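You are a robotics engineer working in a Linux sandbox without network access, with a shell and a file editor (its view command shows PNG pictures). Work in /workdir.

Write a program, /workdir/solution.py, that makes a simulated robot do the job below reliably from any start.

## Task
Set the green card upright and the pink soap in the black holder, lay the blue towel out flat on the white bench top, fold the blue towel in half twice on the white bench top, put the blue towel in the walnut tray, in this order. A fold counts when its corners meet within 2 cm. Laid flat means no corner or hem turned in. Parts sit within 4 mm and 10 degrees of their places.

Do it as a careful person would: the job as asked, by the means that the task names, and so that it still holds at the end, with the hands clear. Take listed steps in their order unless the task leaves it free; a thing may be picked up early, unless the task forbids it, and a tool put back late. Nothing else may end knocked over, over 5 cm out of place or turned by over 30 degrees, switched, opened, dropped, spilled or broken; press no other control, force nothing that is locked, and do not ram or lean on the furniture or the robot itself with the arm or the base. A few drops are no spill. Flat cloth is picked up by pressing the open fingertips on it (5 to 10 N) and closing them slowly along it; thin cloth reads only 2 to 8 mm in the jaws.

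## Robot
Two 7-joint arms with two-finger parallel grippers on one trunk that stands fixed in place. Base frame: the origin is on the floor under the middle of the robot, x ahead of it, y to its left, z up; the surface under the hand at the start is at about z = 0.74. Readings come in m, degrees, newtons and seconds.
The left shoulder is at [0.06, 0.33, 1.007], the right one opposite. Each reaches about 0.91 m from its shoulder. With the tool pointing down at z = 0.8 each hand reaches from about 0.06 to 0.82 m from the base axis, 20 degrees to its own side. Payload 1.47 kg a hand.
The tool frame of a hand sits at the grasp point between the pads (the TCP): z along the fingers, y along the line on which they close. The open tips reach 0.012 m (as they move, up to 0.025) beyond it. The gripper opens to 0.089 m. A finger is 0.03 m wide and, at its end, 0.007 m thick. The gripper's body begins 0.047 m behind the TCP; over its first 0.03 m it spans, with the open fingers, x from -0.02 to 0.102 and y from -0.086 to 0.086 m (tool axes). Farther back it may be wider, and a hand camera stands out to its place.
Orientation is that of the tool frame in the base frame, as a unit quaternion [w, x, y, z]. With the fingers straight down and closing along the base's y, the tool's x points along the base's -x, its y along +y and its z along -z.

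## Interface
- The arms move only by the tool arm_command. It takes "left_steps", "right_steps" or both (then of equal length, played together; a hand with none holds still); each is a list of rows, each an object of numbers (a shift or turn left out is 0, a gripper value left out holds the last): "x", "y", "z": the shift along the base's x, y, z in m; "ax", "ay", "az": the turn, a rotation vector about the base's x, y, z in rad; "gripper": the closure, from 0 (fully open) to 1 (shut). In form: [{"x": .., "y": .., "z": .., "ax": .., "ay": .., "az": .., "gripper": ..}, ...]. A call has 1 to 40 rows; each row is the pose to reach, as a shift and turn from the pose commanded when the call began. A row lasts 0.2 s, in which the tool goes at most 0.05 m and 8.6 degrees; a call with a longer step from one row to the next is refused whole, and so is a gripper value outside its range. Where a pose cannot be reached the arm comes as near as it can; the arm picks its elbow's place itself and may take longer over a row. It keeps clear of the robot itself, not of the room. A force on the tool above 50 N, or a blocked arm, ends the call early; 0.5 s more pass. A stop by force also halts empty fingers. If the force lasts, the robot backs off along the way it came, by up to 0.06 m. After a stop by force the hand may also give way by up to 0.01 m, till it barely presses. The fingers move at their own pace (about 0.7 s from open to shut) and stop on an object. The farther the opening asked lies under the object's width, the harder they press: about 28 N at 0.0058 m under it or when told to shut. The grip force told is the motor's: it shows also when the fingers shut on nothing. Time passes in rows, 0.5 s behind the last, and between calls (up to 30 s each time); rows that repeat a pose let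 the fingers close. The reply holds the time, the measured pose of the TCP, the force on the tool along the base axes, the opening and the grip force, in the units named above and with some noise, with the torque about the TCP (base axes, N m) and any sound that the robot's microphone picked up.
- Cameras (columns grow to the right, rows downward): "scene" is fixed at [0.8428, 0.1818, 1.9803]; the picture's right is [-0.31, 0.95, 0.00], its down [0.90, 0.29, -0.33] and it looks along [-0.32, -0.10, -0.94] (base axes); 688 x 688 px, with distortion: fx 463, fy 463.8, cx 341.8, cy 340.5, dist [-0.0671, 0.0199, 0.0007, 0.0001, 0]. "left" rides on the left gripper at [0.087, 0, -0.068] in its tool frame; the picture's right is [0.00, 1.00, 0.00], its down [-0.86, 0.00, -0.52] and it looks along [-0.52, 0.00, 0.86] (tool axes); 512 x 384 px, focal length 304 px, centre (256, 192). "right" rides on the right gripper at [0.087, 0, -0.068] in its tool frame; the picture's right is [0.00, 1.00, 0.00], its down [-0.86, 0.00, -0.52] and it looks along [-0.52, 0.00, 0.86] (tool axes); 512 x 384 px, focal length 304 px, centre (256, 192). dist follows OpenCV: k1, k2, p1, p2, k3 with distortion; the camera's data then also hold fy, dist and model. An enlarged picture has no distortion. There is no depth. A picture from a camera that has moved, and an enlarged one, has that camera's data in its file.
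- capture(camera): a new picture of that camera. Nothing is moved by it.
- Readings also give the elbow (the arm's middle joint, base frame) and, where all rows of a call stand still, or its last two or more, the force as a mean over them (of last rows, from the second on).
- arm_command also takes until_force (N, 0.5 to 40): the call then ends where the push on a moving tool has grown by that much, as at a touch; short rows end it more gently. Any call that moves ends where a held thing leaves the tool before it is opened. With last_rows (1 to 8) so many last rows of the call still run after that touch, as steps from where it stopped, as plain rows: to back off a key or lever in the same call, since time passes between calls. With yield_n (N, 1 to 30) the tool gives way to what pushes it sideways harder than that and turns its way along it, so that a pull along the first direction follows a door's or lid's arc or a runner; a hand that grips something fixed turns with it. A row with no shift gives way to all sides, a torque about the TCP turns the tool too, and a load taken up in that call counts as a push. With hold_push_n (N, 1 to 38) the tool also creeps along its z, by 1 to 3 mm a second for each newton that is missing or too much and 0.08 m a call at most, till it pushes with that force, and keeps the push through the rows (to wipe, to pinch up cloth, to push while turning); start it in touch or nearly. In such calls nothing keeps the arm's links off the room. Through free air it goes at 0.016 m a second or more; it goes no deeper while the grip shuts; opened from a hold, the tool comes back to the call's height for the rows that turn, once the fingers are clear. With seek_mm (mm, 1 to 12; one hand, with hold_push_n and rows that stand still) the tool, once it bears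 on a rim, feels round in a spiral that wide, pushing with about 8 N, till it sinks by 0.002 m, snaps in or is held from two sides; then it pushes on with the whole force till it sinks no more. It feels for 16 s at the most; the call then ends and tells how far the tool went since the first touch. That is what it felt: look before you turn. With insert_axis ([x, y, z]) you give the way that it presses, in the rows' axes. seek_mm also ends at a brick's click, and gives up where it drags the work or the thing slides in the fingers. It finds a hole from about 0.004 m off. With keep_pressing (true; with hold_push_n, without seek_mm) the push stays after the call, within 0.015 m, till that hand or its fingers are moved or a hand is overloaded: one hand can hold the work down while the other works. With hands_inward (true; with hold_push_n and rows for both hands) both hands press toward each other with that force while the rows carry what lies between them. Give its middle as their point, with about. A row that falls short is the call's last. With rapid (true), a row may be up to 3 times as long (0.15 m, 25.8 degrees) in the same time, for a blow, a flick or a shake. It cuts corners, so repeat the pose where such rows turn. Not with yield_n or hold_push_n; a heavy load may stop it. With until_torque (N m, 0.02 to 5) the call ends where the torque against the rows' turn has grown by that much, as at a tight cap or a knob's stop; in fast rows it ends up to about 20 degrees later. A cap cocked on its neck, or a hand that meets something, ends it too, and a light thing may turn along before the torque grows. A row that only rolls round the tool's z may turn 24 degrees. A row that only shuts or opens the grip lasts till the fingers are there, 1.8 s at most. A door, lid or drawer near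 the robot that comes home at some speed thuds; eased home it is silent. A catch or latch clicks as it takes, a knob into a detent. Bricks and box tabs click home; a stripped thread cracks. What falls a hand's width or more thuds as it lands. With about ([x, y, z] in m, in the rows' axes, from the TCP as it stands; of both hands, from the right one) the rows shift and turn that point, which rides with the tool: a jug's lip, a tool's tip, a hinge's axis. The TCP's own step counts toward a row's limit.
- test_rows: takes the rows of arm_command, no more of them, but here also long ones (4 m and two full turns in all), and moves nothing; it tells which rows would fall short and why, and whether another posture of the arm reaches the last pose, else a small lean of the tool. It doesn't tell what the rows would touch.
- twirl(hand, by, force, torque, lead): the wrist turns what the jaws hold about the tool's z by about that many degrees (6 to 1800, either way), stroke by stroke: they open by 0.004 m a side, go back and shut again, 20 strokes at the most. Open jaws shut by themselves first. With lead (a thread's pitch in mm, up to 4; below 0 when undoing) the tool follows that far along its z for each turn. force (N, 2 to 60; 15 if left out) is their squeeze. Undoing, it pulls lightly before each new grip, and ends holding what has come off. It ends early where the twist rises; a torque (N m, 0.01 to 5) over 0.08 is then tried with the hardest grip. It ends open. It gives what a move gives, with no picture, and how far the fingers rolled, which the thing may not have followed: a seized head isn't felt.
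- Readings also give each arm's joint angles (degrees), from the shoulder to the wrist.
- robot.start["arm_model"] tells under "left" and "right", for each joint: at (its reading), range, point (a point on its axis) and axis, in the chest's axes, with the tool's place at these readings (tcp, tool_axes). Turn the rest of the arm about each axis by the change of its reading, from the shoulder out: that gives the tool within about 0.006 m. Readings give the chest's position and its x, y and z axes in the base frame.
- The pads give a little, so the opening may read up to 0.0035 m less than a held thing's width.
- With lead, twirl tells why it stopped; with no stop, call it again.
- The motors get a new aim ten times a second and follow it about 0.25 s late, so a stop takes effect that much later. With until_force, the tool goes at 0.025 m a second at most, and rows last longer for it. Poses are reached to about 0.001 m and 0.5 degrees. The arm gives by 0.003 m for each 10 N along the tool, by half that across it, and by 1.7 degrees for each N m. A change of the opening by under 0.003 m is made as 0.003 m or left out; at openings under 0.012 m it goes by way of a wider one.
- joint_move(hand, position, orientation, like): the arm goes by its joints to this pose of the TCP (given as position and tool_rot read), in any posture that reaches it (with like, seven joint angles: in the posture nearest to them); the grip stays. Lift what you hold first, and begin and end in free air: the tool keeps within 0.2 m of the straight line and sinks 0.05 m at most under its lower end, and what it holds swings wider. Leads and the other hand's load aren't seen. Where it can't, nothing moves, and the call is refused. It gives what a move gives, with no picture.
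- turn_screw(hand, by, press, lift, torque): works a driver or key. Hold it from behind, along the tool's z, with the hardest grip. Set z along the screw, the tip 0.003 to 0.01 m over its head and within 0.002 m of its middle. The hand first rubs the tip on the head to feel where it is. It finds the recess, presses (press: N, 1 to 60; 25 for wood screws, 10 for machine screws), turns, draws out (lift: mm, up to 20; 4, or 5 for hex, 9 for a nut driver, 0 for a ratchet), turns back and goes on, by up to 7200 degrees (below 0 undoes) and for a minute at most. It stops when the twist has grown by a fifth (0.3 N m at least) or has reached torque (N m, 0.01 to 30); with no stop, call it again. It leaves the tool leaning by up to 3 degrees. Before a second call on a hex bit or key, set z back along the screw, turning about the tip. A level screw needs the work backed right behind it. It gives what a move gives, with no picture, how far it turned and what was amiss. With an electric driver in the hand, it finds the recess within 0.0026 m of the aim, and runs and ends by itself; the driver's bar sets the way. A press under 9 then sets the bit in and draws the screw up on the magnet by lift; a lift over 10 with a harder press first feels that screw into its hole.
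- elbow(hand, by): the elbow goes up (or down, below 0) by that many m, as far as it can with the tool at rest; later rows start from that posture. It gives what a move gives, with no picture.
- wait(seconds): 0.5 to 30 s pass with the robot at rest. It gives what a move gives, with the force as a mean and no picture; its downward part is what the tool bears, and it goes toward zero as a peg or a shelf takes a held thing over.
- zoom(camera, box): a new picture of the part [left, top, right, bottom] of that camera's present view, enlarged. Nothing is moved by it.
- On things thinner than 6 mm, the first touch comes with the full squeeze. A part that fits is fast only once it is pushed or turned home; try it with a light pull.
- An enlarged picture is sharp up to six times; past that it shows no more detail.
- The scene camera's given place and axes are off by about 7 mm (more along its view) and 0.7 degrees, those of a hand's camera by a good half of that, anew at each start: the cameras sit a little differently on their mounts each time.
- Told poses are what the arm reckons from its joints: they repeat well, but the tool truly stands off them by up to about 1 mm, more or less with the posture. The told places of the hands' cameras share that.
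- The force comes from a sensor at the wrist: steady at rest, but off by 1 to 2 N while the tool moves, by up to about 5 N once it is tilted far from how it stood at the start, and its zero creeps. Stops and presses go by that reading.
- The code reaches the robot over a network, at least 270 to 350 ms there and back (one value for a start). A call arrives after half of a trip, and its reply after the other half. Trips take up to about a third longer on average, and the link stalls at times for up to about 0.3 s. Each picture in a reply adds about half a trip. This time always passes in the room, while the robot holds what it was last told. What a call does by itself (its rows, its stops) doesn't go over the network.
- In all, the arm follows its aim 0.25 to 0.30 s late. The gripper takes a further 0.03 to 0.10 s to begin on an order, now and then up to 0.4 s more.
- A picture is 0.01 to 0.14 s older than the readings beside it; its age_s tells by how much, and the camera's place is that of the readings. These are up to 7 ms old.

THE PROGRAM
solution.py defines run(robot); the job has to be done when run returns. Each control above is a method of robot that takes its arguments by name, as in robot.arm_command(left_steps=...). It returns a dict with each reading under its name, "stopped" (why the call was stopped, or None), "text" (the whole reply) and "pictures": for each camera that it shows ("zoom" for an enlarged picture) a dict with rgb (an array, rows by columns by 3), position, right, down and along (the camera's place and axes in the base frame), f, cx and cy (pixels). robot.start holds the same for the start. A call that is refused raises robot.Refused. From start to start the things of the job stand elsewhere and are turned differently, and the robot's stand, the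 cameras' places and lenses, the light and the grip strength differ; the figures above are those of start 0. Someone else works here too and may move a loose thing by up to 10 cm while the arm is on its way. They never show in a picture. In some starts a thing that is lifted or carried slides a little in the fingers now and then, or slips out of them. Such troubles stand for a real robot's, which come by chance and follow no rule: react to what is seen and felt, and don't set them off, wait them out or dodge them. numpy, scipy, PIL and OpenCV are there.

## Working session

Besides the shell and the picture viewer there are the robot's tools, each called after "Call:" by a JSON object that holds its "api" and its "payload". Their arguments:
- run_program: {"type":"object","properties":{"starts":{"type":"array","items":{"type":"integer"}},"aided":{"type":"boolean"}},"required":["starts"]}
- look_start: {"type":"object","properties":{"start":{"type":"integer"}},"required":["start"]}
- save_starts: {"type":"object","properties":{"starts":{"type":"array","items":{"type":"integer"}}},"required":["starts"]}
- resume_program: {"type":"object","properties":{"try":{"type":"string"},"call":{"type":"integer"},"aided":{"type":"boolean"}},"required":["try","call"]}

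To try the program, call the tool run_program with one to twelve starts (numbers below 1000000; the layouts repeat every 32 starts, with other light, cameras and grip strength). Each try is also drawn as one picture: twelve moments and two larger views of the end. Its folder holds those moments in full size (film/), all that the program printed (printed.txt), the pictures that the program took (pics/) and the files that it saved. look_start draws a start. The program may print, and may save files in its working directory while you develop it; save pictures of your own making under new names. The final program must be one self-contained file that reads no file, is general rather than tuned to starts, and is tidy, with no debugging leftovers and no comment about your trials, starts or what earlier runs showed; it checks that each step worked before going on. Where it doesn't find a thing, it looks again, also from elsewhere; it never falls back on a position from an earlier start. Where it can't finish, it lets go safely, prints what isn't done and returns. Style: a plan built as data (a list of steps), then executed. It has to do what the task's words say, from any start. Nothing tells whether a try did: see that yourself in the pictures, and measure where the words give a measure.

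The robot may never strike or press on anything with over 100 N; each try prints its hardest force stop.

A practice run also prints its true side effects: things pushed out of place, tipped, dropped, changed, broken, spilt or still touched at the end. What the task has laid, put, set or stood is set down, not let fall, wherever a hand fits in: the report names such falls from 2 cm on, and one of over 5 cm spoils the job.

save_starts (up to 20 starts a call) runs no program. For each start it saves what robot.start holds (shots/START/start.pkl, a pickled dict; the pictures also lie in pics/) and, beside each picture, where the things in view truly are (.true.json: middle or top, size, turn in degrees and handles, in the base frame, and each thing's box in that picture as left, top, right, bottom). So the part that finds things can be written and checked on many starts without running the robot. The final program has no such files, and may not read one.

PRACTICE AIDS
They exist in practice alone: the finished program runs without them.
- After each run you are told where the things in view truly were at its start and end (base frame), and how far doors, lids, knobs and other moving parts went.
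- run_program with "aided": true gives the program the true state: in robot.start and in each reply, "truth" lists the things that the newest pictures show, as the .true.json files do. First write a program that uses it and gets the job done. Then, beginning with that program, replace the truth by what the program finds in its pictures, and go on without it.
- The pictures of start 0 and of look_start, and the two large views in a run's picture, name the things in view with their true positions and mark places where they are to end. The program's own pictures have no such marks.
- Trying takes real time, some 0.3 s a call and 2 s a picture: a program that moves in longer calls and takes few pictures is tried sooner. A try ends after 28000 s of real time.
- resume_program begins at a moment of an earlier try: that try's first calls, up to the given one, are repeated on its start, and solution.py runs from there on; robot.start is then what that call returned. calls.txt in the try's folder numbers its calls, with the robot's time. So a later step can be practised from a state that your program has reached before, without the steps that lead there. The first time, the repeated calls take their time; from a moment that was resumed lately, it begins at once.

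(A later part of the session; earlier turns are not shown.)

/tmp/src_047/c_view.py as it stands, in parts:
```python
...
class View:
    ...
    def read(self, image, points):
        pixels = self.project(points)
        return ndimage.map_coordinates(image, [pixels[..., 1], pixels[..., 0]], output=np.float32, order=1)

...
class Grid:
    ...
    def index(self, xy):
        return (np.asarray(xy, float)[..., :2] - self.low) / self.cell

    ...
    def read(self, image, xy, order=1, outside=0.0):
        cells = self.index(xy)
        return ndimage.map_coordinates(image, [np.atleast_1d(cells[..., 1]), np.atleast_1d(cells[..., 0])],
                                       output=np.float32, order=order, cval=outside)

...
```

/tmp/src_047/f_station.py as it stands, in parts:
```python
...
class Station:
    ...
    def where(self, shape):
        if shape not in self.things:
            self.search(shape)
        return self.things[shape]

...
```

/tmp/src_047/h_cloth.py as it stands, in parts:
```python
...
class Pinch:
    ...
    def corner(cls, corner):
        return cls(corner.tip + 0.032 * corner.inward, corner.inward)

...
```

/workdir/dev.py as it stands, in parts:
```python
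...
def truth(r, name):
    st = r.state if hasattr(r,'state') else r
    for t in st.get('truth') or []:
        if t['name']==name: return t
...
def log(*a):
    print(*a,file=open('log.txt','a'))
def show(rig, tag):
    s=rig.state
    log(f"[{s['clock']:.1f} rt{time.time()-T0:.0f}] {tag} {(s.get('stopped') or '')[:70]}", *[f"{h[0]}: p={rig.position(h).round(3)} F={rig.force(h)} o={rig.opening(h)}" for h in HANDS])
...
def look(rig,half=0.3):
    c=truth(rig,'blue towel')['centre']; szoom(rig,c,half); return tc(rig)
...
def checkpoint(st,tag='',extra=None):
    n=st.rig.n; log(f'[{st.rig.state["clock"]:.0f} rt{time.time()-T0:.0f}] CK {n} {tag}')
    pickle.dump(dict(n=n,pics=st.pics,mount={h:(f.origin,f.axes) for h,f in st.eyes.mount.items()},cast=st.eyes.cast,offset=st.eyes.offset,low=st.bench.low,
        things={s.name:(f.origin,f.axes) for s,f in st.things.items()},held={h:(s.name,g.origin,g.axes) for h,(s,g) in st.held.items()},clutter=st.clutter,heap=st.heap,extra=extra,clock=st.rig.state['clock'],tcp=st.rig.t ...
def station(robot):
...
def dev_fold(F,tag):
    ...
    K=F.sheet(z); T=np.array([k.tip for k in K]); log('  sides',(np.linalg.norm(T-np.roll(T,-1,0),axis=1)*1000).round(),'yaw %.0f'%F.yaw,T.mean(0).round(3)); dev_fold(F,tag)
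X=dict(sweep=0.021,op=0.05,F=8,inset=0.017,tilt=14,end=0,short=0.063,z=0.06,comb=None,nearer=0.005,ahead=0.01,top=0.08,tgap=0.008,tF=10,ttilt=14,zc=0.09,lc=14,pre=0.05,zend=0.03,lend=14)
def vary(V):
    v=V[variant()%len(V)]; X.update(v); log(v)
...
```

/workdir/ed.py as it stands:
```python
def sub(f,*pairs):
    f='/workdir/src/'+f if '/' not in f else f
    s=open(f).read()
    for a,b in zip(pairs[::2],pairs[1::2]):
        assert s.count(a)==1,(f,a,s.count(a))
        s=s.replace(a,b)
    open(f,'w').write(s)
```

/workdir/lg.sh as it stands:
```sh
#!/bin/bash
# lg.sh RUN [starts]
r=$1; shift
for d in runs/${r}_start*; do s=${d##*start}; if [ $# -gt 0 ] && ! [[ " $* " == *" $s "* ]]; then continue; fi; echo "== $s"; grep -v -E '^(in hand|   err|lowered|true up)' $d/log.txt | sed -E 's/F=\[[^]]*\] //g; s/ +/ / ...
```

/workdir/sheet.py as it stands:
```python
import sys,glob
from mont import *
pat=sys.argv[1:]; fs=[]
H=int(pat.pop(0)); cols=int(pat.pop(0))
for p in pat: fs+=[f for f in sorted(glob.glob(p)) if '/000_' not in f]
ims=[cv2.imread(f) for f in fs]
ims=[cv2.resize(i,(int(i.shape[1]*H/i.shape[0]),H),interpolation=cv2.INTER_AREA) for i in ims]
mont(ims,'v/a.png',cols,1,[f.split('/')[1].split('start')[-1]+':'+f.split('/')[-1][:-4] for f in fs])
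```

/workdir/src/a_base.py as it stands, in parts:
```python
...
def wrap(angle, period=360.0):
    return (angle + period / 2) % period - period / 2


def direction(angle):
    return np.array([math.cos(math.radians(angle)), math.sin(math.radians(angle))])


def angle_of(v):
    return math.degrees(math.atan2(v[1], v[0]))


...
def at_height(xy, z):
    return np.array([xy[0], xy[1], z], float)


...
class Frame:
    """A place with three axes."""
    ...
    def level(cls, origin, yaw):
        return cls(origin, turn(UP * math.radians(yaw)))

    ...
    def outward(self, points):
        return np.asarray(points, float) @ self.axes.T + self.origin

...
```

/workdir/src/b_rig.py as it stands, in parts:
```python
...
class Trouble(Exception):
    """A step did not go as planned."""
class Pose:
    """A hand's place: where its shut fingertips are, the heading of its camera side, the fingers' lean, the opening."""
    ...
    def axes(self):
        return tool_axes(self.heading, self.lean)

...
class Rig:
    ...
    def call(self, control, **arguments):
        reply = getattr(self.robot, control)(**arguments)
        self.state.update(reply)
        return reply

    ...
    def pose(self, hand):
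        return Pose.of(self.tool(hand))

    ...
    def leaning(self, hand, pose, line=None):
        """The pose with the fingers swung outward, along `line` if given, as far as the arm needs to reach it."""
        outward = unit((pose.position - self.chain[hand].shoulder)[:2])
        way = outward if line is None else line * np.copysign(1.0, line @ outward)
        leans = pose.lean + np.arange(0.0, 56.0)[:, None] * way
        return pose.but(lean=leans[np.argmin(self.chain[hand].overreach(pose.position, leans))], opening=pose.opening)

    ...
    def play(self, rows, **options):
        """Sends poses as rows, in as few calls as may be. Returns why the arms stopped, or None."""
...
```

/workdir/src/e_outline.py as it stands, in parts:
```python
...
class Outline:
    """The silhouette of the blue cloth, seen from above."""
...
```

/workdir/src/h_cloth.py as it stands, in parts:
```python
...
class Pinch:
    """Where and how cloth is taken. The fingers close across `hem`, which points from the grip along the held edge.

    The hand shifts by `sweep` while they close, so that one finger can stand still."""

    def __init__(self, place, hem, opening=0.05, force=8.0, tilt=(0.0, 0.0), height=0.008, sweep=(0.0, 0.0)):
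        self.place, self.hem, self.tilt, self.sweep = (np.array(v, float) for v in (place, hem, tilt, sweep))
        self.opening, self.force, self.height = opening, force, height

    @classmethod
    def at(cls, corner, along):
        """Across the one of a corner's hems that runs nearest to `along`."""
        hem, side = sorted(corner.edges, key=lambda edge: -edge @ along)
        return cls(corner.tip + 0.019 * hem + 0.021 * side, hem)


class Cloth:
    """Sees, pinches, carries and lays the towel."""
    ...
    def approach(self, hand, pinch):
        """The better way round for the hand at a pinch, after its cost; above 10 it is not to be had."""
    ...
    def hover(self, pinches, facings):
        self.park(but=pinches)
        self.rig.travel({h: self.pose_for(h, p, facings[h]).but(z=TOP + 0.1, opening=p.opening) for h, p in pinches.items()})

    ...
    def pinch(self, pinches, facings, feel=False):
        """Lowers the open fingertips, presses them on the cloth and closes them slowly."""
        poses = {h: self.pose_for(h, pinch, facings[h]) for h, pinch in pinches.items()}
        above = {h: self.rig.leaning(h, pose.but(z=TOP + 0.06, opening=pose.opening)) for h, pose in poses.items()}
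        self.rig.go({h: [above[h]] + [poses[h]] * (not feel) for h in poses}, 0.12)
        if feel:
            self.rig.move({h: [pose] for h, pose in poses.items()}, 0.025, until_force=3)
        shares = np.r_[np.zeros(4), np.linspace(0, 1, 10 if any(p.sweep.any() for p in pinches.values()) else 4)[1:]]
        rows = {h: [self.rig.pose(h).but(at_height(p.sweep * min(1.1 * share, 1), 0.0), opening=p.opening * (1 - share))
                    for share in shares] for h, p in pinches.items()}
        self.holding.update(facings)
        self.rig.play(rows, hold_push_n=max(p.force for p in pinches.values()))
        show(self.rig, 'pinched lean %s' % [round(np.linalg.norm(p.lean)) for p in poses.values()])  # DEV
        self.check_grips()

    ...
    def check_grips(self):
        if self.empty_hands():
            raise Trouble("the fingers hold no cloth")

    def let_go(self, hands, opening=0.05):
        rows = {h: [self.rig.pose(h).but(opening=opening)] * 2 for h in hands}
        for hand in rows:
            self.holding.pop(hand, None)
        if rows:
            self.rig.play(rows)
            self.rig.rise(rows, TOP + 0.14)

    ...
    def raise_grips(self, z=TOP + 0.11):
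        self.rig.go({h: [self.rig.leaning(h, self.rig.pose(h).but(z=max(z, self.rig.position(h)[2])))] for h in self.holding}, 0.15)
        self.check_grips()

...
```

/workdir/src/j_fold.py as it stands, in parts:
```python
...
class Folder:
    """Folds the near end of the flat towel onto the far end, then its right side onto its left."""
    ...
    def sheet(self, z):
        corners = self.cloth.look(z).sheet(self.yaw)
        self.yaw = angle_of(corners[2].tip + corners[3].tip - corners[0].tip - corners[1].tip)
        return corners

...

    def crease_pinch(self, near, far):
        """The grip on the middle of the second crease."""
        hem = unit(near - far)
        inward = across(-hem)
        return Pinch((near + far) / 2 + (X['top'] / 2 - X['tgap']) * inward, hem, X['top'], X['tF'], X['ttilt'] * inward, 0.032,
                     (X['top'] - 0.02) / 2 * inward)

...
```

View /workdir/v/a.png

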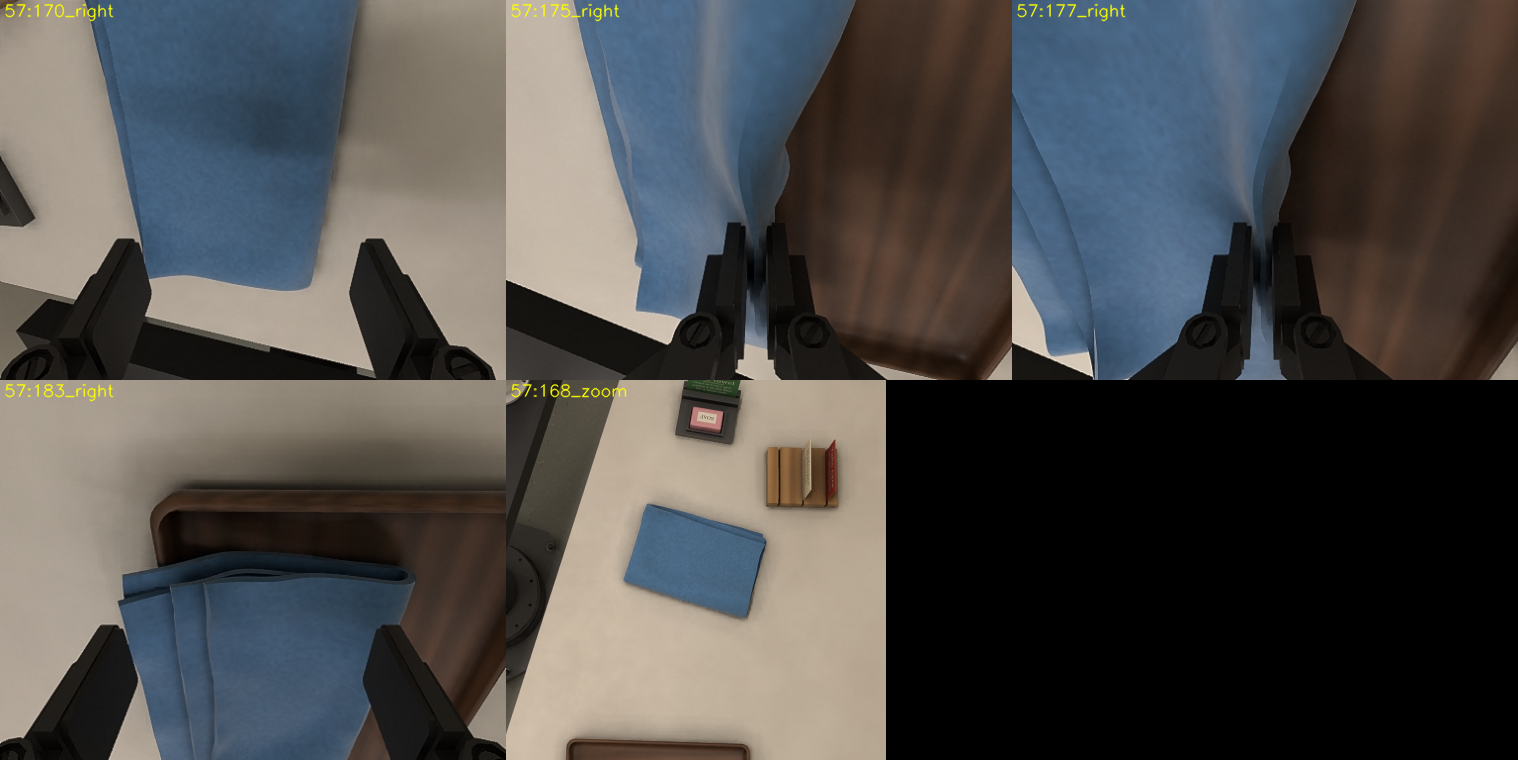

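```bash
cd /workdir; cat ed.py; python3 - <<'E'
import re
s=open('src/j_fold.py').read()
i=s.index('    def crease_pinch(')
s=s[:i]+'''    def crease_pinch(self, towel, half_width):
        """The grip on the middle of the second crease: one finger holds the pile down while the other pushes the crease up."""
        along, inward = towel.axes[:2, 0], towel.axes[:2, 1]
        return Pinch(towel.origin[:2] + (X['top'] / 2 - X['tgap'] - half_width) * inward, -along, X['top'], X['tF'], X['ttilt'] * inward, X['th'],
                     (X['top'] - 0.02) / 2 * inward, X['more'] * inward)

    def take_crease(self, hand):
        """Pinches all layers of the folded towel at its second crease. Returns where the towel lies."""
        tips = np.array([corner.tip for corner in self.sheet(TOP + 0.015)])
        towel = Frame.level(at_height(tips.mean(0), TOP), angle_of(tips[2] - tips[1]))
        half_width = -towel.inward(at_height(tips[1], TOP))[1]
        pinch = self.crease_pinch(towel, half_width)
        facing = self.cloth.approach(hand, pinch)[1]
        self.cloth.hover({hand: pinch}, {hand: facing})
        outline = Outline(self.eyes.look(hand), (tips[1] + tips[2]) / 2, 0.08, TOP + 0.015)
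        edge = towel.inward(np.insert(outline.border[outline.known], 2, TOP, axis=1)) + (0.0, half_width, 0.0)
        edge = edge[(np.abs(edge[:, 0]) < 0.04) & (np.abs(edge[:, 1]) < 0.025), 1]
        if len(edge) < 8:
            raise Trouble("the towel's crease is not where it was")
        towel.origin += np.median(edge) * towel.axes[:, 1]
        self.cloth.pinch({hand: self.crease_pinch(towel, half_width)}, {hand: facing})
        return towel

    def lay_in(self, hand, towel):
        tray = self.station.where(TRAY)
        start, swing = self.rig.pose(hand), wrap(tray.yaw - towel.yaw, 180)
        bed = Frame.level(tray.origin, towel.yaw + swing)
        grip, inward = towel.inward(at_height(start.position, TOP)), bed.axes[:2, 1]
        path = [start.but(towel.axes[:, 1] * -0.02, z=TOP + X['zc'], lean=towel.axes[:2, 1] * X['lc'])]
        for before, z, lean in X['path']:
            path.append(Pose(bed.outward(grip + (0.0, before, z)), start.heading + swing, inward * lean))
        path = [self.rig.leaning(hand, pose, direction(pose.heading)) for pose in path]
        self.rig.go({hand: path[:2]}, 0.12)
        self.yaw = bed.yaw
        dev_fold(self, 'down')  # DEV
        self.rig.go({hand: path[2:]}, 0.08)
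        self.cloth.check_grips()
        dev_fold(self, 'down')  # DEV
        end = self.rig.pose(hand)
        self.rig.play({hand: [end.but(at_height(-inward * share * (X['top'] - 0.02) / 2, 0.0), opening=0.02 + share * (X['top'] - 0.02))
                              for share in (0.25, 0.5, 0.75, 1.0)]})
        self.cloth.let_go([hand], X['top'])
        self.cloth.centre = tray.origin[:2]

    def put_away(self):
        """Takes the folded towel by its crease and lays it in the tray, crease first."""
        self.lay_in("right", self.take_crease("right"))
'''
open('src/j_fold.py','w').write(s)
from ed import sub
sub('src/h_cloth.py','''    The hand shifts by `sweep` while they close, so that one finger can stand still."""

    def __init__(self, place, hem, opening=0.05, force=8.0, tilt=(0.0, 0.0), height=0.008, sweep=(0.0, 0.0)):
        self.place, self.hem, self.tilt, self.sweep = (np.array(v, float) for v in (place, hem, tilt, sweep))
''','''    While they close the hand shifts by `sweep`, so that one finger can stand still, and tilts further by `scoop`."""

    def __init__(self, place, hem, opening=0.05, force=8.0, tilt=(0.0, 0.0), height=0.008, sweep=(0.0, 0.0), scoop=(0.0, 0.0)):
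        self.place, self.hem, self.tilt, self.sweep, self.scoop = (np.array(v, float) for v in (place, hem, tilt, sweep, scoop))
''','''        rows = {h: [self.rig.pose(h).but(at_height(p.sweep * min(1.1 * share, 1), 0.0), opening=p.opening * (1 - share))
                    for share in shares] for h, p in pinches.items()}
''','''        rows = {h: [self.rig.pose(h).but(at_height(p.sweep * min(1.1 * share, 1), 0.0), opening=p.opening * (1 - share),
                                         lean=self.rig.pose(h).lean + p.scoop * share) for share in shares]
                for h, p in pinches.items()}
''')
sub('dev.py',"zc=0.09,lc=14,pre=0.05,zend=0.03,lend=14)","zc=0.09,lc=14,th=0.015,more=0,path=[(0.15,0.09,14),(0.07,0.09,14),(0,0.03,14)])")
E
cat > solution.py <<'E'
exec(open('/workdir/dev.py').read())
def run(robot):
    vary([{},dict(more=14),dict(ttilt=18,more=12,tgap=0.012),dict(ttilt=10,more=20,top=0.07)])
    try:
        st,fresh=station(robot); c=Cloth(st); F=Folder(c); F.order=[3,0,1,2]; c.centre=np.array([0.5,0.1])
        T=F.take_crease('right'); dev_fold(F,'down'); checkpoint(st,'pinched',(T.origin,T.axes,c.holding.copy()))
        c.raise_grips(TOP+0.04); dev_fold(F,'down'); show(st.rig,'up')
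    except Exception: log(traceback.format_exc())
E
echo 0 > variant
```

```text
def sub(f,*pairs):
    f='/workdir/src/'+f if '/' not in f else f
    s=open(f).read()
    for a,b in zip(pairs[::2],pairs[1::2]):
        assert s.count(a)==1,(f,a,s.count(a))
        s=s.replace(a,b)
    open(f,'w').write(s)Traceback (most recent call last):
  File "<stdin>", line 68, in <module>
  File "/workdir/ed.py", line 3, in sub
    s=open(f).read()
      ~~~~^^^
FileNotFoundError: [Errno 2] No such file or directory: '/workdir/src/dev.py'
```

Call:
{"api": "resume_program", "payload": {"try": "068_start57", "call": 131, "aided": true}}

```text
start 57: the program ran to its end; ended at 300 s after 2 calls; force stops 0; side effects: none; picture: runs/073_start57/film.png
truly, at the start (base frame, m): black holder middle [0.454, 0.364, 0.755], turned 7.0 degrees; green card middle [0.608, 0.286, 0.783], turned -75.0 degrees; pink soap middle [0.418, 0.2, 0.749], turned -164.0 degrees; blue towel middle [0.457, 0.03, 0.761], its own corners [[0.387, 0.034, 0.743], [0.47, -0.077, 0.743], [0.591, 0.126, 0.743], [0.344, 0.035, 0.766]], 28% lying open; white bench top top [0.629, 0.0, 0.74], turned -90.0 degrees; tray top [0.563, -0.332, 0.745], turned -75.0 degrees; cream card middle [0.648, 0.297, 0.783], turned -75.0 degrees; oak card rack middle [0.649, 0.297, 0.751], turned -75.0 degrees; red card middle [0.689, 0.309, 0.783], turned -75.0 degrees; walnut tray middle [0.563, -0.332, 0.752], turned -75.0 degrees
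truly, at the end (base frame, m): black holder middle [0.454, 0.364, 0.755], turned 7.0 degrees; green card middle [0.45, 0.398, 0.791], turned 7.0 degrees; pink soap middle [0.456, 0.346, 0.765], turned -173.0 degrees; blue towel middle [0.509, 0.101, 0.752], its own corners [[0.61, 0.178, 0.749], [0.616, 0.169, 0.753], [0.616, 0.158, 0.761], [0.62, 0.169, 0.743]], 27% lying open; white bench top top [0.629, 0.0, 0.74], turned -90.0 degrees; tray top [0.563, -0.332, 0.745], turned -75.0 degrees; walnut tray middle [0.563, -0.332, 0.752], turned -75.0 degrees
```

Call:
{"api": "resume_program", "payload": {"try": "068_start57", "call": 131, "aided": true}}

```text
start 57: the program ran to its end; ended at 300 s after 2 calls; force stops 0; side effects: none; picture: runs/074_start57/film.png
truly, at the start (base frame, m): black holder middle [0.454, 0.364, 0.755], turned 7.0 degrees; green card middle [0.608, 0.286, 0.783], turned -75.0 degrees; pink soap middle [0.418, 0.2, 0.749], turned -164.0 degrees; blue towel middle [0.457, 0.03, 0.761], its own corners [[0.387, 0.034, 0.743], [0.47, -0.077, 0.743], [0.591, 0.126, 0.743], [0.344, 0.035, 0.766]], 28% lying open; white bench top top [0.629, 0.0, 0.74], turned -90.0 degrees; tray top [0.563, -0.332, 0.745], turned -75.0 degrees; cream card middle [0.648, 0.297, 0.783], turned -75.0 degrees; oak card rack middle [0.649, 0.297, 0.751], turned -75.0 degrees; red card middle [0.689, 0.309, 0.783], turned -75.0 degrees; walnut tray middle [0.563, -0.332, 0.752], turned -75.0 degrees
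truly, at the end (base frame, m): black holder middle [0.454, 0.364, 0.755], turned 7.0 degrees; green card middle [0.45, 0.398, 0.791], turned 7.0 degrees; pink soap middle [0.456, 0.346, 0.765], turned -173.0 degrees; blue towel middle [0.509, 0.101, 0.752], its own corners [[0.61, 0.178, 0.749], [0.616, 0.169, 0.753], [0.616, 0.158, 0.761], [0.62, 0.169, 0.743]], 27% lying open; white bench top top [0.629, 0.0, 0.74], turned -90.0 degrees; tray top [0.563, -0.332, 0.745], turned -75.0 degrees; walnut tray middle [0.563, -0.332, 0.752], turned -75.0 degrees
```

Call:
{"api": "resume_program", "payload": {"try": "068_start57", "call": 131, "aided": true}}

```text
start 57: the program ran to its end; ended at 300 s after 2 calls; force stops 0; side effects: none; picture: runs/075_start57/film.png
truly, at the start (base frame, m): black holder middle [0.454, 0.364, 0.755], turned 7.0 degrees; green card middle [0.608, 0.286, 0.783], turned -75.0 degrees; pink soap middle [0.418, 0.2, 0.749], turned -164.0 degrees; blue towel middle [0.457, 0.03, 0.761], its own corners [[0.387, 0.034, 0.743], [0.47, -0.077, 0.743], [0.591, 0.126, 0.743], [0.344, 0.035, 0.766]], 28% lying open; white bench top top [0.629, 0.0, 0.74], turned -90.0 degrees; tray top [0.563, -0.332, 0.745], turned -75.0 degrees; cream card middle [0.648, 0.297, 0.783], turned -75.0 degrees; oak card rack middle [0.649, 0.297, 0.751], turned -75.0 degrees; red card middle [0.689, 0.309, 0.783], turned -75.0 degrees; walnut tray middle [0.563, -0.332, 0.752], turned -75.0 degrees
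truly, at the end (base frame, m): black holder middle [0.454, 0.364, 0.755], turned 7.0 degrees; green card middle [0.45, 0.398, 0.791], turned 7.0 degrees; pink soap middle [0.456, 0.346, 0.765], turned -173.0 degrees; blue towel middle [0.509, 0.101, 0.752], its own corners [[0.61, 0.178, 0.749], [0.616, 0.169, 0.753], [0.616, 0.158, 0.761], [0.62, 0.169, 0.743]], 27% lying open; white bench top top [0.629, 0.0, 0.74], turned -90.0 degrees; tray top [0.563, -0.332, 0.745], turned -75.0 degrees; walnut tray middle [0.563, -0.332, 0.752], turned -75.0 degrees
```

Call:
{"api": "resume_program", "payload": {"try": "068_start57", "call": 131, "aided": true}}

```text
start 57: the program ran to its end; ended at 300 s after 2 calls; force stops 0; side effects: none; picture: runs/076_start57/film.png
truly, at the start (base frame, m): black holder middle [0.454, 0.364, 0.755], turned 7.0 degrees; green card middle [0.608, 0.286, 0.783], turned -75.0 degrees; pink soap middle [0.418, 0.2, 0.749], turned -164.0 degrees; blue towel middle [0.457, 0.03, 0.761], its own corners [[0.387, 0.034, 0.743], [0.47, -0.077, 0.743], [0.591, 0.126, 0.743], [0.344, 0.035, 0.766]], 28% lying open; white bench top top [0.629, 0.0, 0.74], turned -90.0 degrees; tray top [0.563, -0.332, 0.745], turned -75.0 degrees; cream card middle [0.648, 0.297, 0.783], turned -75.0 degrees; oak card rack middle [0.649, 0.297, 0.751], turned -75.0 degrees; red card middle [0.689, 0.309, 0.783], turned -75.0 degrees; walnut tray middle [0.563, -0.332, 0.752], turned -75.0 degrees
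truly, at the end (base frame, m): black holder middle [0.454, 0.364, 0.755], turned 7.0 degrees; green card middle [0.45, 0.398, 0.791], turned 7.0 degrees; pink soap middle [0.456, 0.346, 0.765], turned -173.0 degrees; blue towel middle [0.509, 0.101, 0.752], its own corners [[0.61, 0.178, 0.749], [0.616, 0.169, 0.753], [0.616, 0.158, 0.761], [0.62, 0.169, 0.743]], 27% lying open; white bench top top [0.629, 0.0, 0.74], turned -90.0 degrees; tray top [0.563, -0.332, 0.745], turned -75.0 degrees; walnut tray middle [0.563, -0.332, 0.752], turned -75.0 degrees
```

```bash
cd /workdir; cat ex.sh; ./ex.sh 73 76 2 300 4
```

```text
#!/bin/bash
# ex.sh FIRST LAST NPICS HEIGHT COLS
cd /workdir; fs=""
for r in $(seq -f %03g $1 $2); do W=${W:-200} ./lg.sh $r | grep -v -E 'look|resumed|second fold|== |TEXT|^variant'; for d in runs/${r}_start*; do fs="$fs $(ls $d/pics/*.png | tail -$3)"; done; done
python3 sheet.py ${4:-300} ${5:-4} $fs; date
{}
Traceback (most recent call last):
 File "solution.py", line 6, in run
 T=F.take_crease('right'); dev_fold(F,'down'); checkpoint(st,'pinched',(T.origin,T.axes,c.holding.copy()))
 File "/workdir/src/j_fold.py", line 124, in take_crease
 pinch = self.crease_pinch(towel, half_width)
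 File "/workdir/src/j_fold.py", line 116, in crease_pinch
 return Pinch(towel.origin[:2] + (X['top'] / 2 - X['tgap'] - half_width) * inward, -along, X['top'], X['tF'], X['ttilt'] * inward, X['th'],
 ~^^^^^^
KeyError: 'th'

{'more': 14}
Traceback (most recent call last):
 File "solution.py", line 6, in run
 T=F.take_crease('right'); dev_fold(F,'down'); checkpoint(st,'pinched',(T.origin,T.axes,c.holding.copy()))
 File "/workdir/src/j_fold.py", line 124, in take_crease
 pinch = self.crease_pinch(towel, half_width)
 File "/workdir/src/j_fold.py", line 116, in crease_pinch
 return Pinch(towel.origin[:2] + (X['top'] / 2 - X['tgap'] - half_width) * inward, -along, X['top'], X['tF'], X['ttilt'] * inward, X['th'],
 ~^^^^^^
KeyError: 'th'

{'ttilt': 18, 'more': 12, 'tgap': 0.012}
Traceback (most recent call last):
 File "solution.py", line 6, in run
 T=F.take_crease('right'); dev_fold(F,'down'); checkpoint(st,'pinched',(T.origin,T.axes,c.holding.copy()))
 File "/workdir/src/j_fold.py", line 124, in take_crease
 pinch = self.crease_pinch(towel, half_width)
 File "/workdir/src/j_fold.py", line 116, in crease_pinch
 return Pinch(towel.origin[:2] + (X['top'] / 2 - X['tgap'] - half_width) * inward, -along, X['top'], X['tF'], X['ttilt'] * inward, X['th'],
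 ~^^^^^^
KeyError: 'th'

{'ttilt': 10, 'more': 20, 'top': 0.07}
Traceback (most recent call last):
 File "solution.py", line 6, in run
 T=F.take_crease('right'); dev_fold(F,'down'); checkpoint(st,'pinched',(T.origin,T.axes,c.holding.copy()))
 File "/workdir/src/j_fold.py", line 124, in take_crease
 pinch = self.crease_pinch(towel, half_width)
 File "/workdir/src/j_fold.py", line 116, in crease_pinch
 return Pinch(towel.origin[:2] + (X['top'] / 2 - X['tgap'] - half_width) * inward, -along, X['top'], X['tF'], X['ttilt'] * inward, X['th'],
 ~^^^^^^
KeyError: 'th'

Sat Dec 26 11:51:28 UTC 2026
```

```bash
cd /workdir; python3 - <<'E'
from ed import sub
sub('/workdir/dev.py',"zc=0.09,lc=14,pre=0.05,zend=0.03,lend=14)","zc=0.09,lc=14,th=0.015,more=0,path=[(0.15,0.09,14),(0.07,0.09,14),(0,0.03,14)])")
E
echo 0 > variant; python3 -c "exec(open('/workdir/dev.py').read()); print(X)"
```

```text
{'sweep': 0.021, 'op': 0.05, 'F': 8, 'inset': 0.017, 'tilt': 14, 'end': 0, 'short': 0.063, 'z': 0.06, 'comb': None, 'nearer': 0.005, 'ahead': 0.01, 'top': 0.08, 'tgap': 0.008, 'tF': 10, 'ttilt': 14, 'zc': 0.09, 'lc': 14, 'th': 0.015, 'more': 0, 'path': [(0.15, 0.09, 14), (0.07, 0.09, 14), (0, 0.03, 14)]}
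```

Call:
{"api": "resume_program", "payload": {"try": "068_start57", "call": 131, "aided": true}}

```text
start 57: the program ran to its end; ended at 313 s after 9 calls; force stops 0; side effects: gt towel is still touched; picture: runs/077_start57/film.png
truly, at the start (base frame, m): black holder middle [0.454, 0.364, 0.755], turned 7.0 degrees; green card middle [0.608, 0.286, 0.783], turned -75.0 degrees; pink soap middle [0.418, 0.2, 0.749], turned -164.0 degrees; blue towel middle [0.457, 0.03, 0.761], its own corners [[0.387, 0.034, 0.743], [0.47, -0.077, 0.743], [0.591, 0.126, 0.743], [0.344, 0.035, 0.766]], 28% lying open; white bench top top [0.629, 0.0, 0.74], turned -90.0 degrees; tray top [0.563, -0.332, 0.745], turned -75.0 degrees; cream card middle [0.648, 0.297, 0.783], turned -75.0 degrees; oak card rack middle [0.649, 0.297, 0.751], turned -75.0 degrees; red card middle [0.689, 0.309, 0.783], turned -75.0 degrees; walnut tray middle [0.563, -0.332, 0.752], turned -75.0 degrees
truly, at the end (base frame, m): black holder middle [0.454, 0.364, 0.755], turned 7.0 degrees; green card middle [0.45, 0.398, 0.791], turned 7.0 degrees; pink soap middle [0.456, 0.346, 0.765], turned -173.0 degrees; blue towel middle [0.508, 0.109, 0.766], its own corners [[0.611, 0.169, 0.749], [0.618, 0.16, 0.753], [0.617, 0.149, 0.76], [0.621, 0.159, 0.743]], 21% lying open; white bench top top [0.629, 0.0, 0.74], turned -90.0 degrees; tray top [0.563, -0.332, 0.745], turned -75.0 degrees; cream card middle [0.649, 0.297, 0.783], turned -75.0 degrees; oak card rack middle [0.649, 0.298, 0.751], turned -75.0 degrees; red card middle [0.689, 0.309, 0.783], turned -75.0 degrees; walnut tray middle [0.563, -0.332, 0.752], turned -75.0 degrees
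```

Call:
{"api": "resume_program", "payload": {"try": "068_start57", "call": 131, "aided": true}}

```text
start 57: the program ran to its end; ended at 314 s after 9 calls; force stops 0; side effects: gt towel is still touched; picture: runs/078_start57/film.png
truly, at the start (base frame, m): black holder middle [0.454, 0.364, 0.755], turned 7.0 degrees; green card middle [0.608, 0.286, 0.783], turned -75.0 degrees; pink soap middle [0.418, 0.2, 0.749], turned -164.0 degrees; blue towel middle [0.457, 0.03, 0.761], its own corners [[0.387, 0.034, 0.743], [0.47, -0.077, 0.743], [0.591, 0.126, 0.743], [0.344, 0.035, 0.766]], 28% lying open; white bench top top [0.629, 0.0, 0.74], turned -90.0 degrees; tray top [0.563, -0.332, 0.745], turned -75.0 degrees; cream card middle [0.648, 0.297, 0.783], turned -75.0 degrees; oak card rack middle [0.649, 0.297, 0.751], turned -75.0 degrees; red card middle [0.689, 0.309, 0.783], turned -75.0 degrees; walnut tray middle [0.563, -0.332, 0.752], turned -75.0 degrees
truly, at the end (base frame, m): black holder middle [0.454, 0.364, 0.755], turned 7.0 degrees; green card middle [0.45, 0.398, 0.791], turned 7.0 degrees; pink soap middle [0.456, 0.346, 0.765], turned -173.0 degrees; blue towel middle [0.507, 0.108, 0.766], its own corners [[0.611, 0.167, 0.749], [0.617, 0.158, 0.753], [0.616, 0.147, 0.76], [0.62, 0.157, 0.743]], 22% lying open; white bench top top [0.629, 0.0, 0.74], turned -90.0 degrees; tray top [0.563, -0.332, 0.745], turned -75.0 degrees; cream card middle [0.649, 0.297, 0.783], turned -75.0 degrees; oak card rack middle [0.649, 0.298, 0.751], turned -75.0 degrees; red card middle [0.689, 0.309, 0.783], turned -75.0 degrees; walnut tray middle [0.563, -0.332, 0.752], turned -75.0 degrees
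```

```bash
cd /workdir; ./ex.sh 77 78 2 300 4
```

```text
{}
[310.3 rt25] pinched lean [14] l: p=[0.3 0.52 1. ] o=0.0398 r: p=[0.513 0.089 0.748] o=0.0187
[310 rt28] down layers [[0, 0], [-11, 9], [-4, 1], [-5, -10]] z [3, 9, 13, 21] # [3, 0, 1, 2] SPREAD 19.9 open 0.22 top 0.789
[310 rt28] CK 138 pinched
[312 rt37] down layers [[0, 0], [-10, 10], [-3, 1], [-4, -10]] z [3, 9, 13, 20] # [3, 0, 1, 2] SPREAD 20.9 open 0.21 top 0.812
[312.2 rt37] up l: p=[0.3 0.52 1. ] o=0.0398 r: p=[0.51 0.089 0.773] o=0.0164
{'more': 14}
[311.3 rt27] pinched lean [14] l: p=[0.3 0.52 1. ] o=0.0398 r: p=[0.511 0.09 0.748] o=0.0172
[311 rt29] down layers [[0, 0], [-10, 10], [-3, 1], [-4, -10]] z [3, 9, 13, 20] # [3, 0, 1, 2] SPREAD 20.9 open 0.23 top 0.785
[311 rt29] CK 138 pinched
[313 rt37] down layers [[0, 0], [-9, 10], [-3, 1], [-4, -10]] z [3, 9, 13, 20] # [3, 0, 1, 2] SPREAD 20.6 open 0.22 top 0.812
[313.1 rt37] up l: p=[0.3 0.52 1. ] o=0.0398 r: p=[0.509 0.088 0.774] o=0.016
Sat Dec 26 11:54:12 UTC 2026
```

```bash
cd /workdir; cat > solution.py <<'E'
exec(open('/workdir/dev.py').read())
def run(robot):
    vary([{},dict(zc=0.07,path=[(0.15,0.07,14),(0.06,0.07,14),(0,0.025,14)]),
      dict(lc=-30,path=[(0.15,0.09,-30),(0.05,0.09,-30),(0,0.025,0)]),
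      dict(lc=40,path=[(0.15,0.09,40),(0.05,0.09,40),(0,0.025,20)]),
      dict(zc=0.05,lc=0,path=[(0.15,0.055,0),(0.05,0.055,0),(0,0.025,0)])])
    try:
        st,fresh=station(robot); c=Cloth(st); F=Folder(c); F.order=[3,0,1,2]; c.centre=np.array([0.5,0.1])
        T=Frame(*st.extra[:2]); c.holding.update(st.extra[2])
        F.lay_in('right',T); st.rig.call('capture',camera='right'); dev_fold(F,'TRAY'); t=truth(st.rig,'walnut tray'); log(t['centre'],st.things[TRAY].inward(np.array(truth(st.rig,'blue towel')['corners']))[:,:2].tolist())
    except Exception: log(traceback.format_exc())
E
echo 0 > variant; mv runs/078_start57/ck_138.pkl runs/078_start57/xk_138.pkl
```

```text
(no output)
```

Call:
{"api": "resume_program", "payload": {"try": "077_start57", "call": 138, "aided": true}}

```text
start 57: the program ran to its end; ended at 325 s after 8 calls; force stops 0; side effects: none; picture: runs/079_start57/film.png
truly, at the start (base frame, m): black holder middle [0.454, 0.364, 0.755], turned 7.0 degrees; green card middle [0.608, 0.286, 0.783], turned -75.0 degrees; pink soap middle [0.418, 0.2, 0.749], turned -164.0 degrees; blue towel middle [0.457, 0.03, 0.761], its own corners [[0.387, 0.034, 0.743], [0.47, -0.077, 0.743], [0.591, 0.126, 0.743], [0.344, 0.035, 0.766]], 28% lying open; white bench top top [0.629, 0.0, 0.74], turned -90.0 degrees; tray top [0.563, -0.332, 0.745], turned -75.0 degrees; cream card middle [0.648, 0.297, 0.783], turned -75.0 degrees; oak card rack middle [0.649, 0.297, 0.751], turned -75.0 degrees; red card middle [0.689, 0.309, 0.783], turned -75.0 degrees; walnut tray middle [0.563, -0.332, 0.752], turned -75.0 degrees
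truly, at the end (base frame, m): black holder middle [0.454, 0.364, 0.755], turned 7.0 degrees; green card middle [0.45, 0.398, 0.791], turned 7.0 degrees; pink soap middle [0.456, 0.346, 0.765], turned -173.0 degrees; blue towel middle [0.567, -0.322, 0.757], its own corners [[0.648, -0.228, 0.755], [0.66, -0.236, 0.758], [0.666, -0.251, 0.765], [0.658, -0.231, 0.748]], 26% lying open; white bench top top [0.629, 0.0, 0.74], turned -90.0 degrees; tray top [0.563, -0.332, 0.745], turned -75.0 degrees; walnut tray middle [0.563, -0.332, 0.752], turned -75.0 degrees; lint roller middle [0.879, -0.52, 0.766], turned -70.0 degrees
```

Call:
{"api": "resume_program", "payload": {"try": "077_start57", "call": 138, "aided": true}}

```text
start 57: the program ran to its end; ended at 325 s after 8 calls; force stops 0; side effects: none; picture: runs/080_start57/film.png
truly, at the start (base frame, m): black holder middle [0.454, 0.364, 0.755], turned 7.0 degrees; green card middle [0.608, 0.286, 0.783], turned -75.0 degrees; pink soap middle [0.418, 0.2, 0.749], turned -164.0 degrees; blue towel middle [0.457, 0.03, 0.761], its own corners [[0.387, 0.034, 0.743], [0.47, -0.077, 0.743], [0.591, 0.126, 0.743], [0.344, 0.035, 0.766]], 28% lying open; white bench top top [0.629, 0.0, 0.74], turned -90.0 degrees; tray top [0.563, -0.332, 0.745], turned -75.0 degrees; cream card middle [0.648, 0.297, 0.783], turned -75.0 degrees; oak card rack middle [0.649, 0.297, 0.751], turned -75.0 degrees; red card middle [0.689, 0.309, 0.783], turned -75.0 degrees; walnut tray middle [0.563, -0.332, 0.752], turned -75.0 degrees
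truly, at the end (base frame, m): black holder middle [0.454, 0.364, 0.755], turned 7.0 degrees; green card middle [0.45, 0.398, 0.791], turned 7.0 degrees; pink soap middle [0.456, 0.346, 0.765], turned -173.0 degrees; blue towel middle [0.566, -0.318, 0.757], its own corners [[0.646, -0.223, 0.755], [0.657, -0.231, 0.758], [0.661, -0.244, 0.765], [0.655, -0.225, 0.748]], 26% lying open; white bench top top [0.629, 0.0, 0.74], turned -90.0 degrees; tray top [0.563, -0.332, 0.745], turned -75.0 degrees; walnut tray middle [0.563, -0.332, 0.752], turned -75.0 degrees; lint roller middle [0.879, -0.52, 0.766], turned -70.0 degrees
```

Call:
{"api": "resume_program", "payload": {"try": "077_start57", "call": 138, "aided": true}}

```text
start 57: the program ran to its end; ended at 326 s after 8 calls; force stops 0; side effects: none; picture: runs/081_start57/film.png
truly, at the start (base frame, m): black holder middle [0.454, 0.364, 0.755], turned 7.0 degrees; green card middle [0.608, 0.286, 0.783], turned -75.0 degrees; pink soap middle [0.418, 0.2, 0.749], turned -164.0 degrees; blue towel middle [0.457, 0.03, 0.761], its own corners [[0.387, 0.034, 0.743], [0.47, -0.077, 0.743], [0.591, 0.126, 0.743], [0.344, 0.035, 0.766]], 28% lying open; white bench top top [0.629, 0.0, 0.74], turned -90.0 degrees; tray top [0.563, -0.332, 0.745], turned -75.0 degrees; cream card middle [0.648, 0.297, 0.783], turned -75.0 degrees; oak card rack middle [0.649, 0.297, 0.751], turned -75.0 degrees; red card middle [0.689, 0.309, 0.783], turned -75.0 degrees; walnut tray middle [0.563, -0.332, 0.752], turned -75.0 degrees
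truly, at the end (base frame, m): black holder middle [0.454, 0.364, 0.755], turned 7.0 degrees; green card middle [0.45, 0.398, 0.791], turned 7.0 degrees; pink soap middle [0.456, 0.346, 0.765], turned -173.0 degrees; blue towel middle [0.567, -0.317, 0.758], its own corners [[0.654, -0.23, 0.755], [0.664, -0.237, 0.758], [0.667, -0.249, 0.765], [0.662, -0.235, 0.748]], 26% lying open; white bench top top [0.629, 0.0, 0.74], turned -90.0 degrees; tray top [0.563, -0.332, 0.745], turned -75.0 degrees; walnut tray middle [0.563, -0.332, 0.752], turned -75.0 degrees; lint roller middle [0.879, -0.52, 0.766], turned -70.0 degrees
```

Call:
{"api": "resume_program", "payload": {"try": "077_start57", "call": 138, "aided": true}}

```text
start 57: the program ran to its end; ended at 326 s after 8 calls; force stops 0; side effects: none; picture: runs/082_start57/film.png
truly, at the start (base frame, m): black holder middle [0.454, 0.364, 0.755], turned 7.0 degrees; green card middle [0.608, 0.286, 0.783], turned -75.0 degrees; pink soap middle [0.418, 0.2, 0.749], turned -164.0 degrees; blue towel middle [0.457, 0.03, 0.761], its own corners [[0.387, 0.034, 0.743], [0.47, -0.077, 0.743], [0.591, 0.126, 0.743], [0.344, 0.035, 0.766]], 28% lying open; white bench top top [0.629, 0.0, 0.74], turned -90.0 degrees; tray top [0.563, -0.332, 0.745], turned -75.0 degrees; cream card middle [0.648, 0.297, 0.783], turned -75.0 degrees; oak card rack middle [0.649, 0.297, 0.751], turned -75.0 degrees; red card middle [0.689, 0.309, 0.783], turned -75.0 degrees; walnut tray middle [0.563, -0.332, 0.752], turned -75.0 degrees
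truly, at the end (base frame, m): black holder middle [0.454, 0.364, 0.755], turned 7.0 degrees; green card middle [0.45, 0.398, 0.791], turned 7.0 degrees; pink soap middle [0.456, 0.346, 0.765], turned -173.0 degrees; blue towel middle [0.566, -0.316, 0.757], its own corners [[0.646, -0.22, 0.755], [0.66, -0.232, 0.758], [0.667, -0.249, 0.764], [0.657, -0.223, 0.748]], 26% lying open; white bench top top [0.629, 0.0, 0.74], turned -90.0 degrees; tray top [0.563, -0.332, 0.745], turned -75.0 degrees; walnut tray middle [0.563, -0.332, 0.752], turned -75.0 degrees; lint roller middle [0.879, -0.52, 0.766], turned -70.0 degrees
```

Call:
{"api": "resume_program", "payload": {"try": "077_start57", "call": 138, "aided": true}}

```text
start 57: the program ran to its end; ended at 325 s after 8 calls; force stops 0; side effects: none; picture: runs/083_start57/film.png
truly, at the start (base frame, m): black holder middle [0.454, 0.364, 0.755], turned 7.0 degrees; green card middle [0.608, 0.286, 0.783], turned -75.0 degrees; pink soap middle [0.418, 0.2, 0.749], turned -164.0 degrees; blue towel middle [0.457, 0.03, 0.761], its own corners [[0.387, 0.034, 0.743], [0.47, -0.077, 0.743], [0.591, 0.126, 0.743], [0.344, 0.035, 0.766]], 28% lying open; white bench top top [0.629, 0.0, 0.74], turned -90.0 degrees; tray top [0.563, -0.332, 0.745], turned -75.0 degrees; cream card middle [0.648, 0.297, 0.783], turned -75.0 degrees; oak card rack middle [0.649, 0.297, 0.751], turned -75.0 degrees; red card middle [0.689, 0.309, 0.783], turned -75.0 degrees; walnut tray middle [0.563, -0.332, 0.752], turned -75.0 degrees
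truly, at the end (base frame, m): black holder middle [0.454, 0.364, 0.755], turned 7.0 degrees; green card middle [0.45, 0.398, 0.791], turned 7.0 degrees; pink soap middle [0.456, 0.346, 0.765], turned -173.0 degrees; blue towel middle [0.565, -0.316, 0.757], its own corners [[0.647, -0.223, 0.755], [0.659, -0.232, 0.758], [0.662, -0.245, 0.765], [0.656, -0.224, 0.748]], 26% lying open; white bench top top [0.629, 0.0, 0.74], turned -90.0 degrees; tray top [0.563, -0.332, 0.745], turned -75.0 degrees; walnut tray middle [0.563, -0.332, 0.752], turned -75.0 degrees; lint roller middle [0.879, -0.52, 0.766], turned -70.0 degrees
```

```bash
cd /workdir; W=260 ./ex.sh 79 83 3 250 6
```

```text
{}
[315 rt49] down layers [[0, 0], [-8, 13], [-3, 2], [-2, -3]] z [3, 8, 9, 26] # [3, 0, 1, 2] SPREAD 16.4 open 0.16 top 0.861
[319 rt64] down layers [[0, 0], [-9, 6], [0, -6], [3, -23]] z [8, 15, 18, 27] # [3, 0, 1, 2] SPREAD 30.6 open 0.21 top 0.809
[324 rt77] TRAY layers [[0, 0], [-9, 6], [1, -5], [2, -21]] z [8, 15, 18, 25] # [3, 0, 1, 2] SPREAD 29.2 open 0.26 top 0.784
[0.563, -0.332, 0.752] [[0.10285457642526445, -0.0689957650020581], [0.1141689449950958, 0.07609036479724975], [-0.10214307610914128, 0.09218724417805185], [-0.11100422828464745, -0.0514911465287165]]
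{'zc': 0.07, 'path': [(0.15, 0.07, 14), (0.06, 0.07, 14), (0, 0.025, 14)]}
[315 rt22] down layers [[0, 0], [-9, 12], [-3, 3], [-3, -6]] z [3, 9, 10, 18] # [3, 0, 1, 2] SPREAD 19.4 open 0.18 top 0.841
[319 rt40] down layers [[0, 0], [-9, 5], [0, -6], [1, -20]] z [8, 15, 18, 26] # [3, 0, 1, 2] SPREAD 26.4 open 0.21 top 0.804
[324 rt50] TRAY layers [[0, 0], [-8, 4], [0, -6], [1, -20]] z [8, 15, 18, 25] # [3, 0, 1, 2] SPREAD 25.8 open 0.26 top 0.785
[0.563, -0.332, 0.752] [[0.10468416190669275, -0.06223909295716141], [0.11284144454277995, 0.08266590603345998], [-0.10381218447700089, 0.09367522175057807], [-0.1097776200675598, -0.05078727702250598]]
{'lc': -30, 'path': [(0.15, 0.09, -30), (0.05, 0.09, -30), (0, 0.025, 0)]}
[315 rt26] down layers [[0, 0], [-7, 13], [-1, 4], [-1, 4]] z [3, 7, 10, 21] # [3, 0, 1, 2] SPREAD 14.9 open 0.13 top 0.863
[319 rt45] down layers [[0, 0], [-6, 7], [2, -4], [1, -16]] z [8, 15, 18, 25] # [3, 0, 1, 2] SPREAD 23.9 open 0.21 top 0.808
[325 rt66] TRAY layers [[0, 0], [-6, 7], [1, -2], [1, -15]] z [8, 15, 18, 25] # [3, 0, 1, 2] SPREAD 23.0 open 0.26 top 0.786
[0.563, -0.332, 0.752] [[0.09891338240527957, -0.07207261235563261], [0.1169844230199379, 0.07118393192889914], [-0.09987099047029935, 0.09675206913085872], [-0.10987851232935476, -0.04350786622667302]]
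{'lc': 40, 'path': [(0.15, 0.09, 40), (0.05, 0.09, 40), (0, 0.025, 20)]}
[315 rt23] down layers [[0, 0], [-7, 12], [-2, -1], [-5, -16]] z [3, 9, 11, 20] # [3, 0, 1, 2] SPREAD 28.5 open 0.18 top 0.852
[320 rt43] down layers [[0, 0], [-9, 6], [1, -9], [3, -30]] z [8, 15, 19, 25] # [3, 0, 1, 2] SPREAD 37.4 open 0.23 top 0.8
[325 rt52] TRAY layers [[0, 0], [-10, 6], [1, -9], [3, -28]] z [8, 15, 18, 24] # [3, 0, 1, 2] SPREAD 35.8 open 0.26 top 0.784
[0.563, -0.332, 0.752] [[0.10170820665537338, -0.06557730947923157], [0.11529466097695526, 0.08407364504588102], [-0.10521992348942193, 0.09612843818475339], [-0.10802827313295332, -0.04815292980635035]]
{'zc': 0.05, 'lc': 0, 'path': [(0.15, 0.055, 0), (0.05, 0.055, 0), (0, 0.025, 0)]}
[315 rt21] down layers [[0, 0], [-9, 11], [-2, 1], [-3, -8]] z [3, 9, 13, 19] # [3, 0, 1, 2] SPREAD 19.7 open 0.18 top 0.833
[318 rt38] down layers [[0, 0], [-7, 3], [3, -8], [2, -21]] z [8, 15, 18, 26] # [3, 0, 1, 2] SPREAD 26.4 open 0.21 top 0.813
[324 rt49] TRAY layers [[0, 0], [-8, 3], [1, -9], [0, -22]] z [8, 15, 18, 25] # [3, 0, 1, 2] SPREAD 26.6 open 0.26 top 0.785
[0.563, -0.332, 0.752] [[0.1027536841767529, -0.0617163542329312], [0.1140680527598676, 0.0833697755396705], [-0.1012787294827204, 0.09920528556503404], [-0.11207035938152476, -0.043950366430857236]]
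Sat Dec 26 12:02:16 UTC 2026
```

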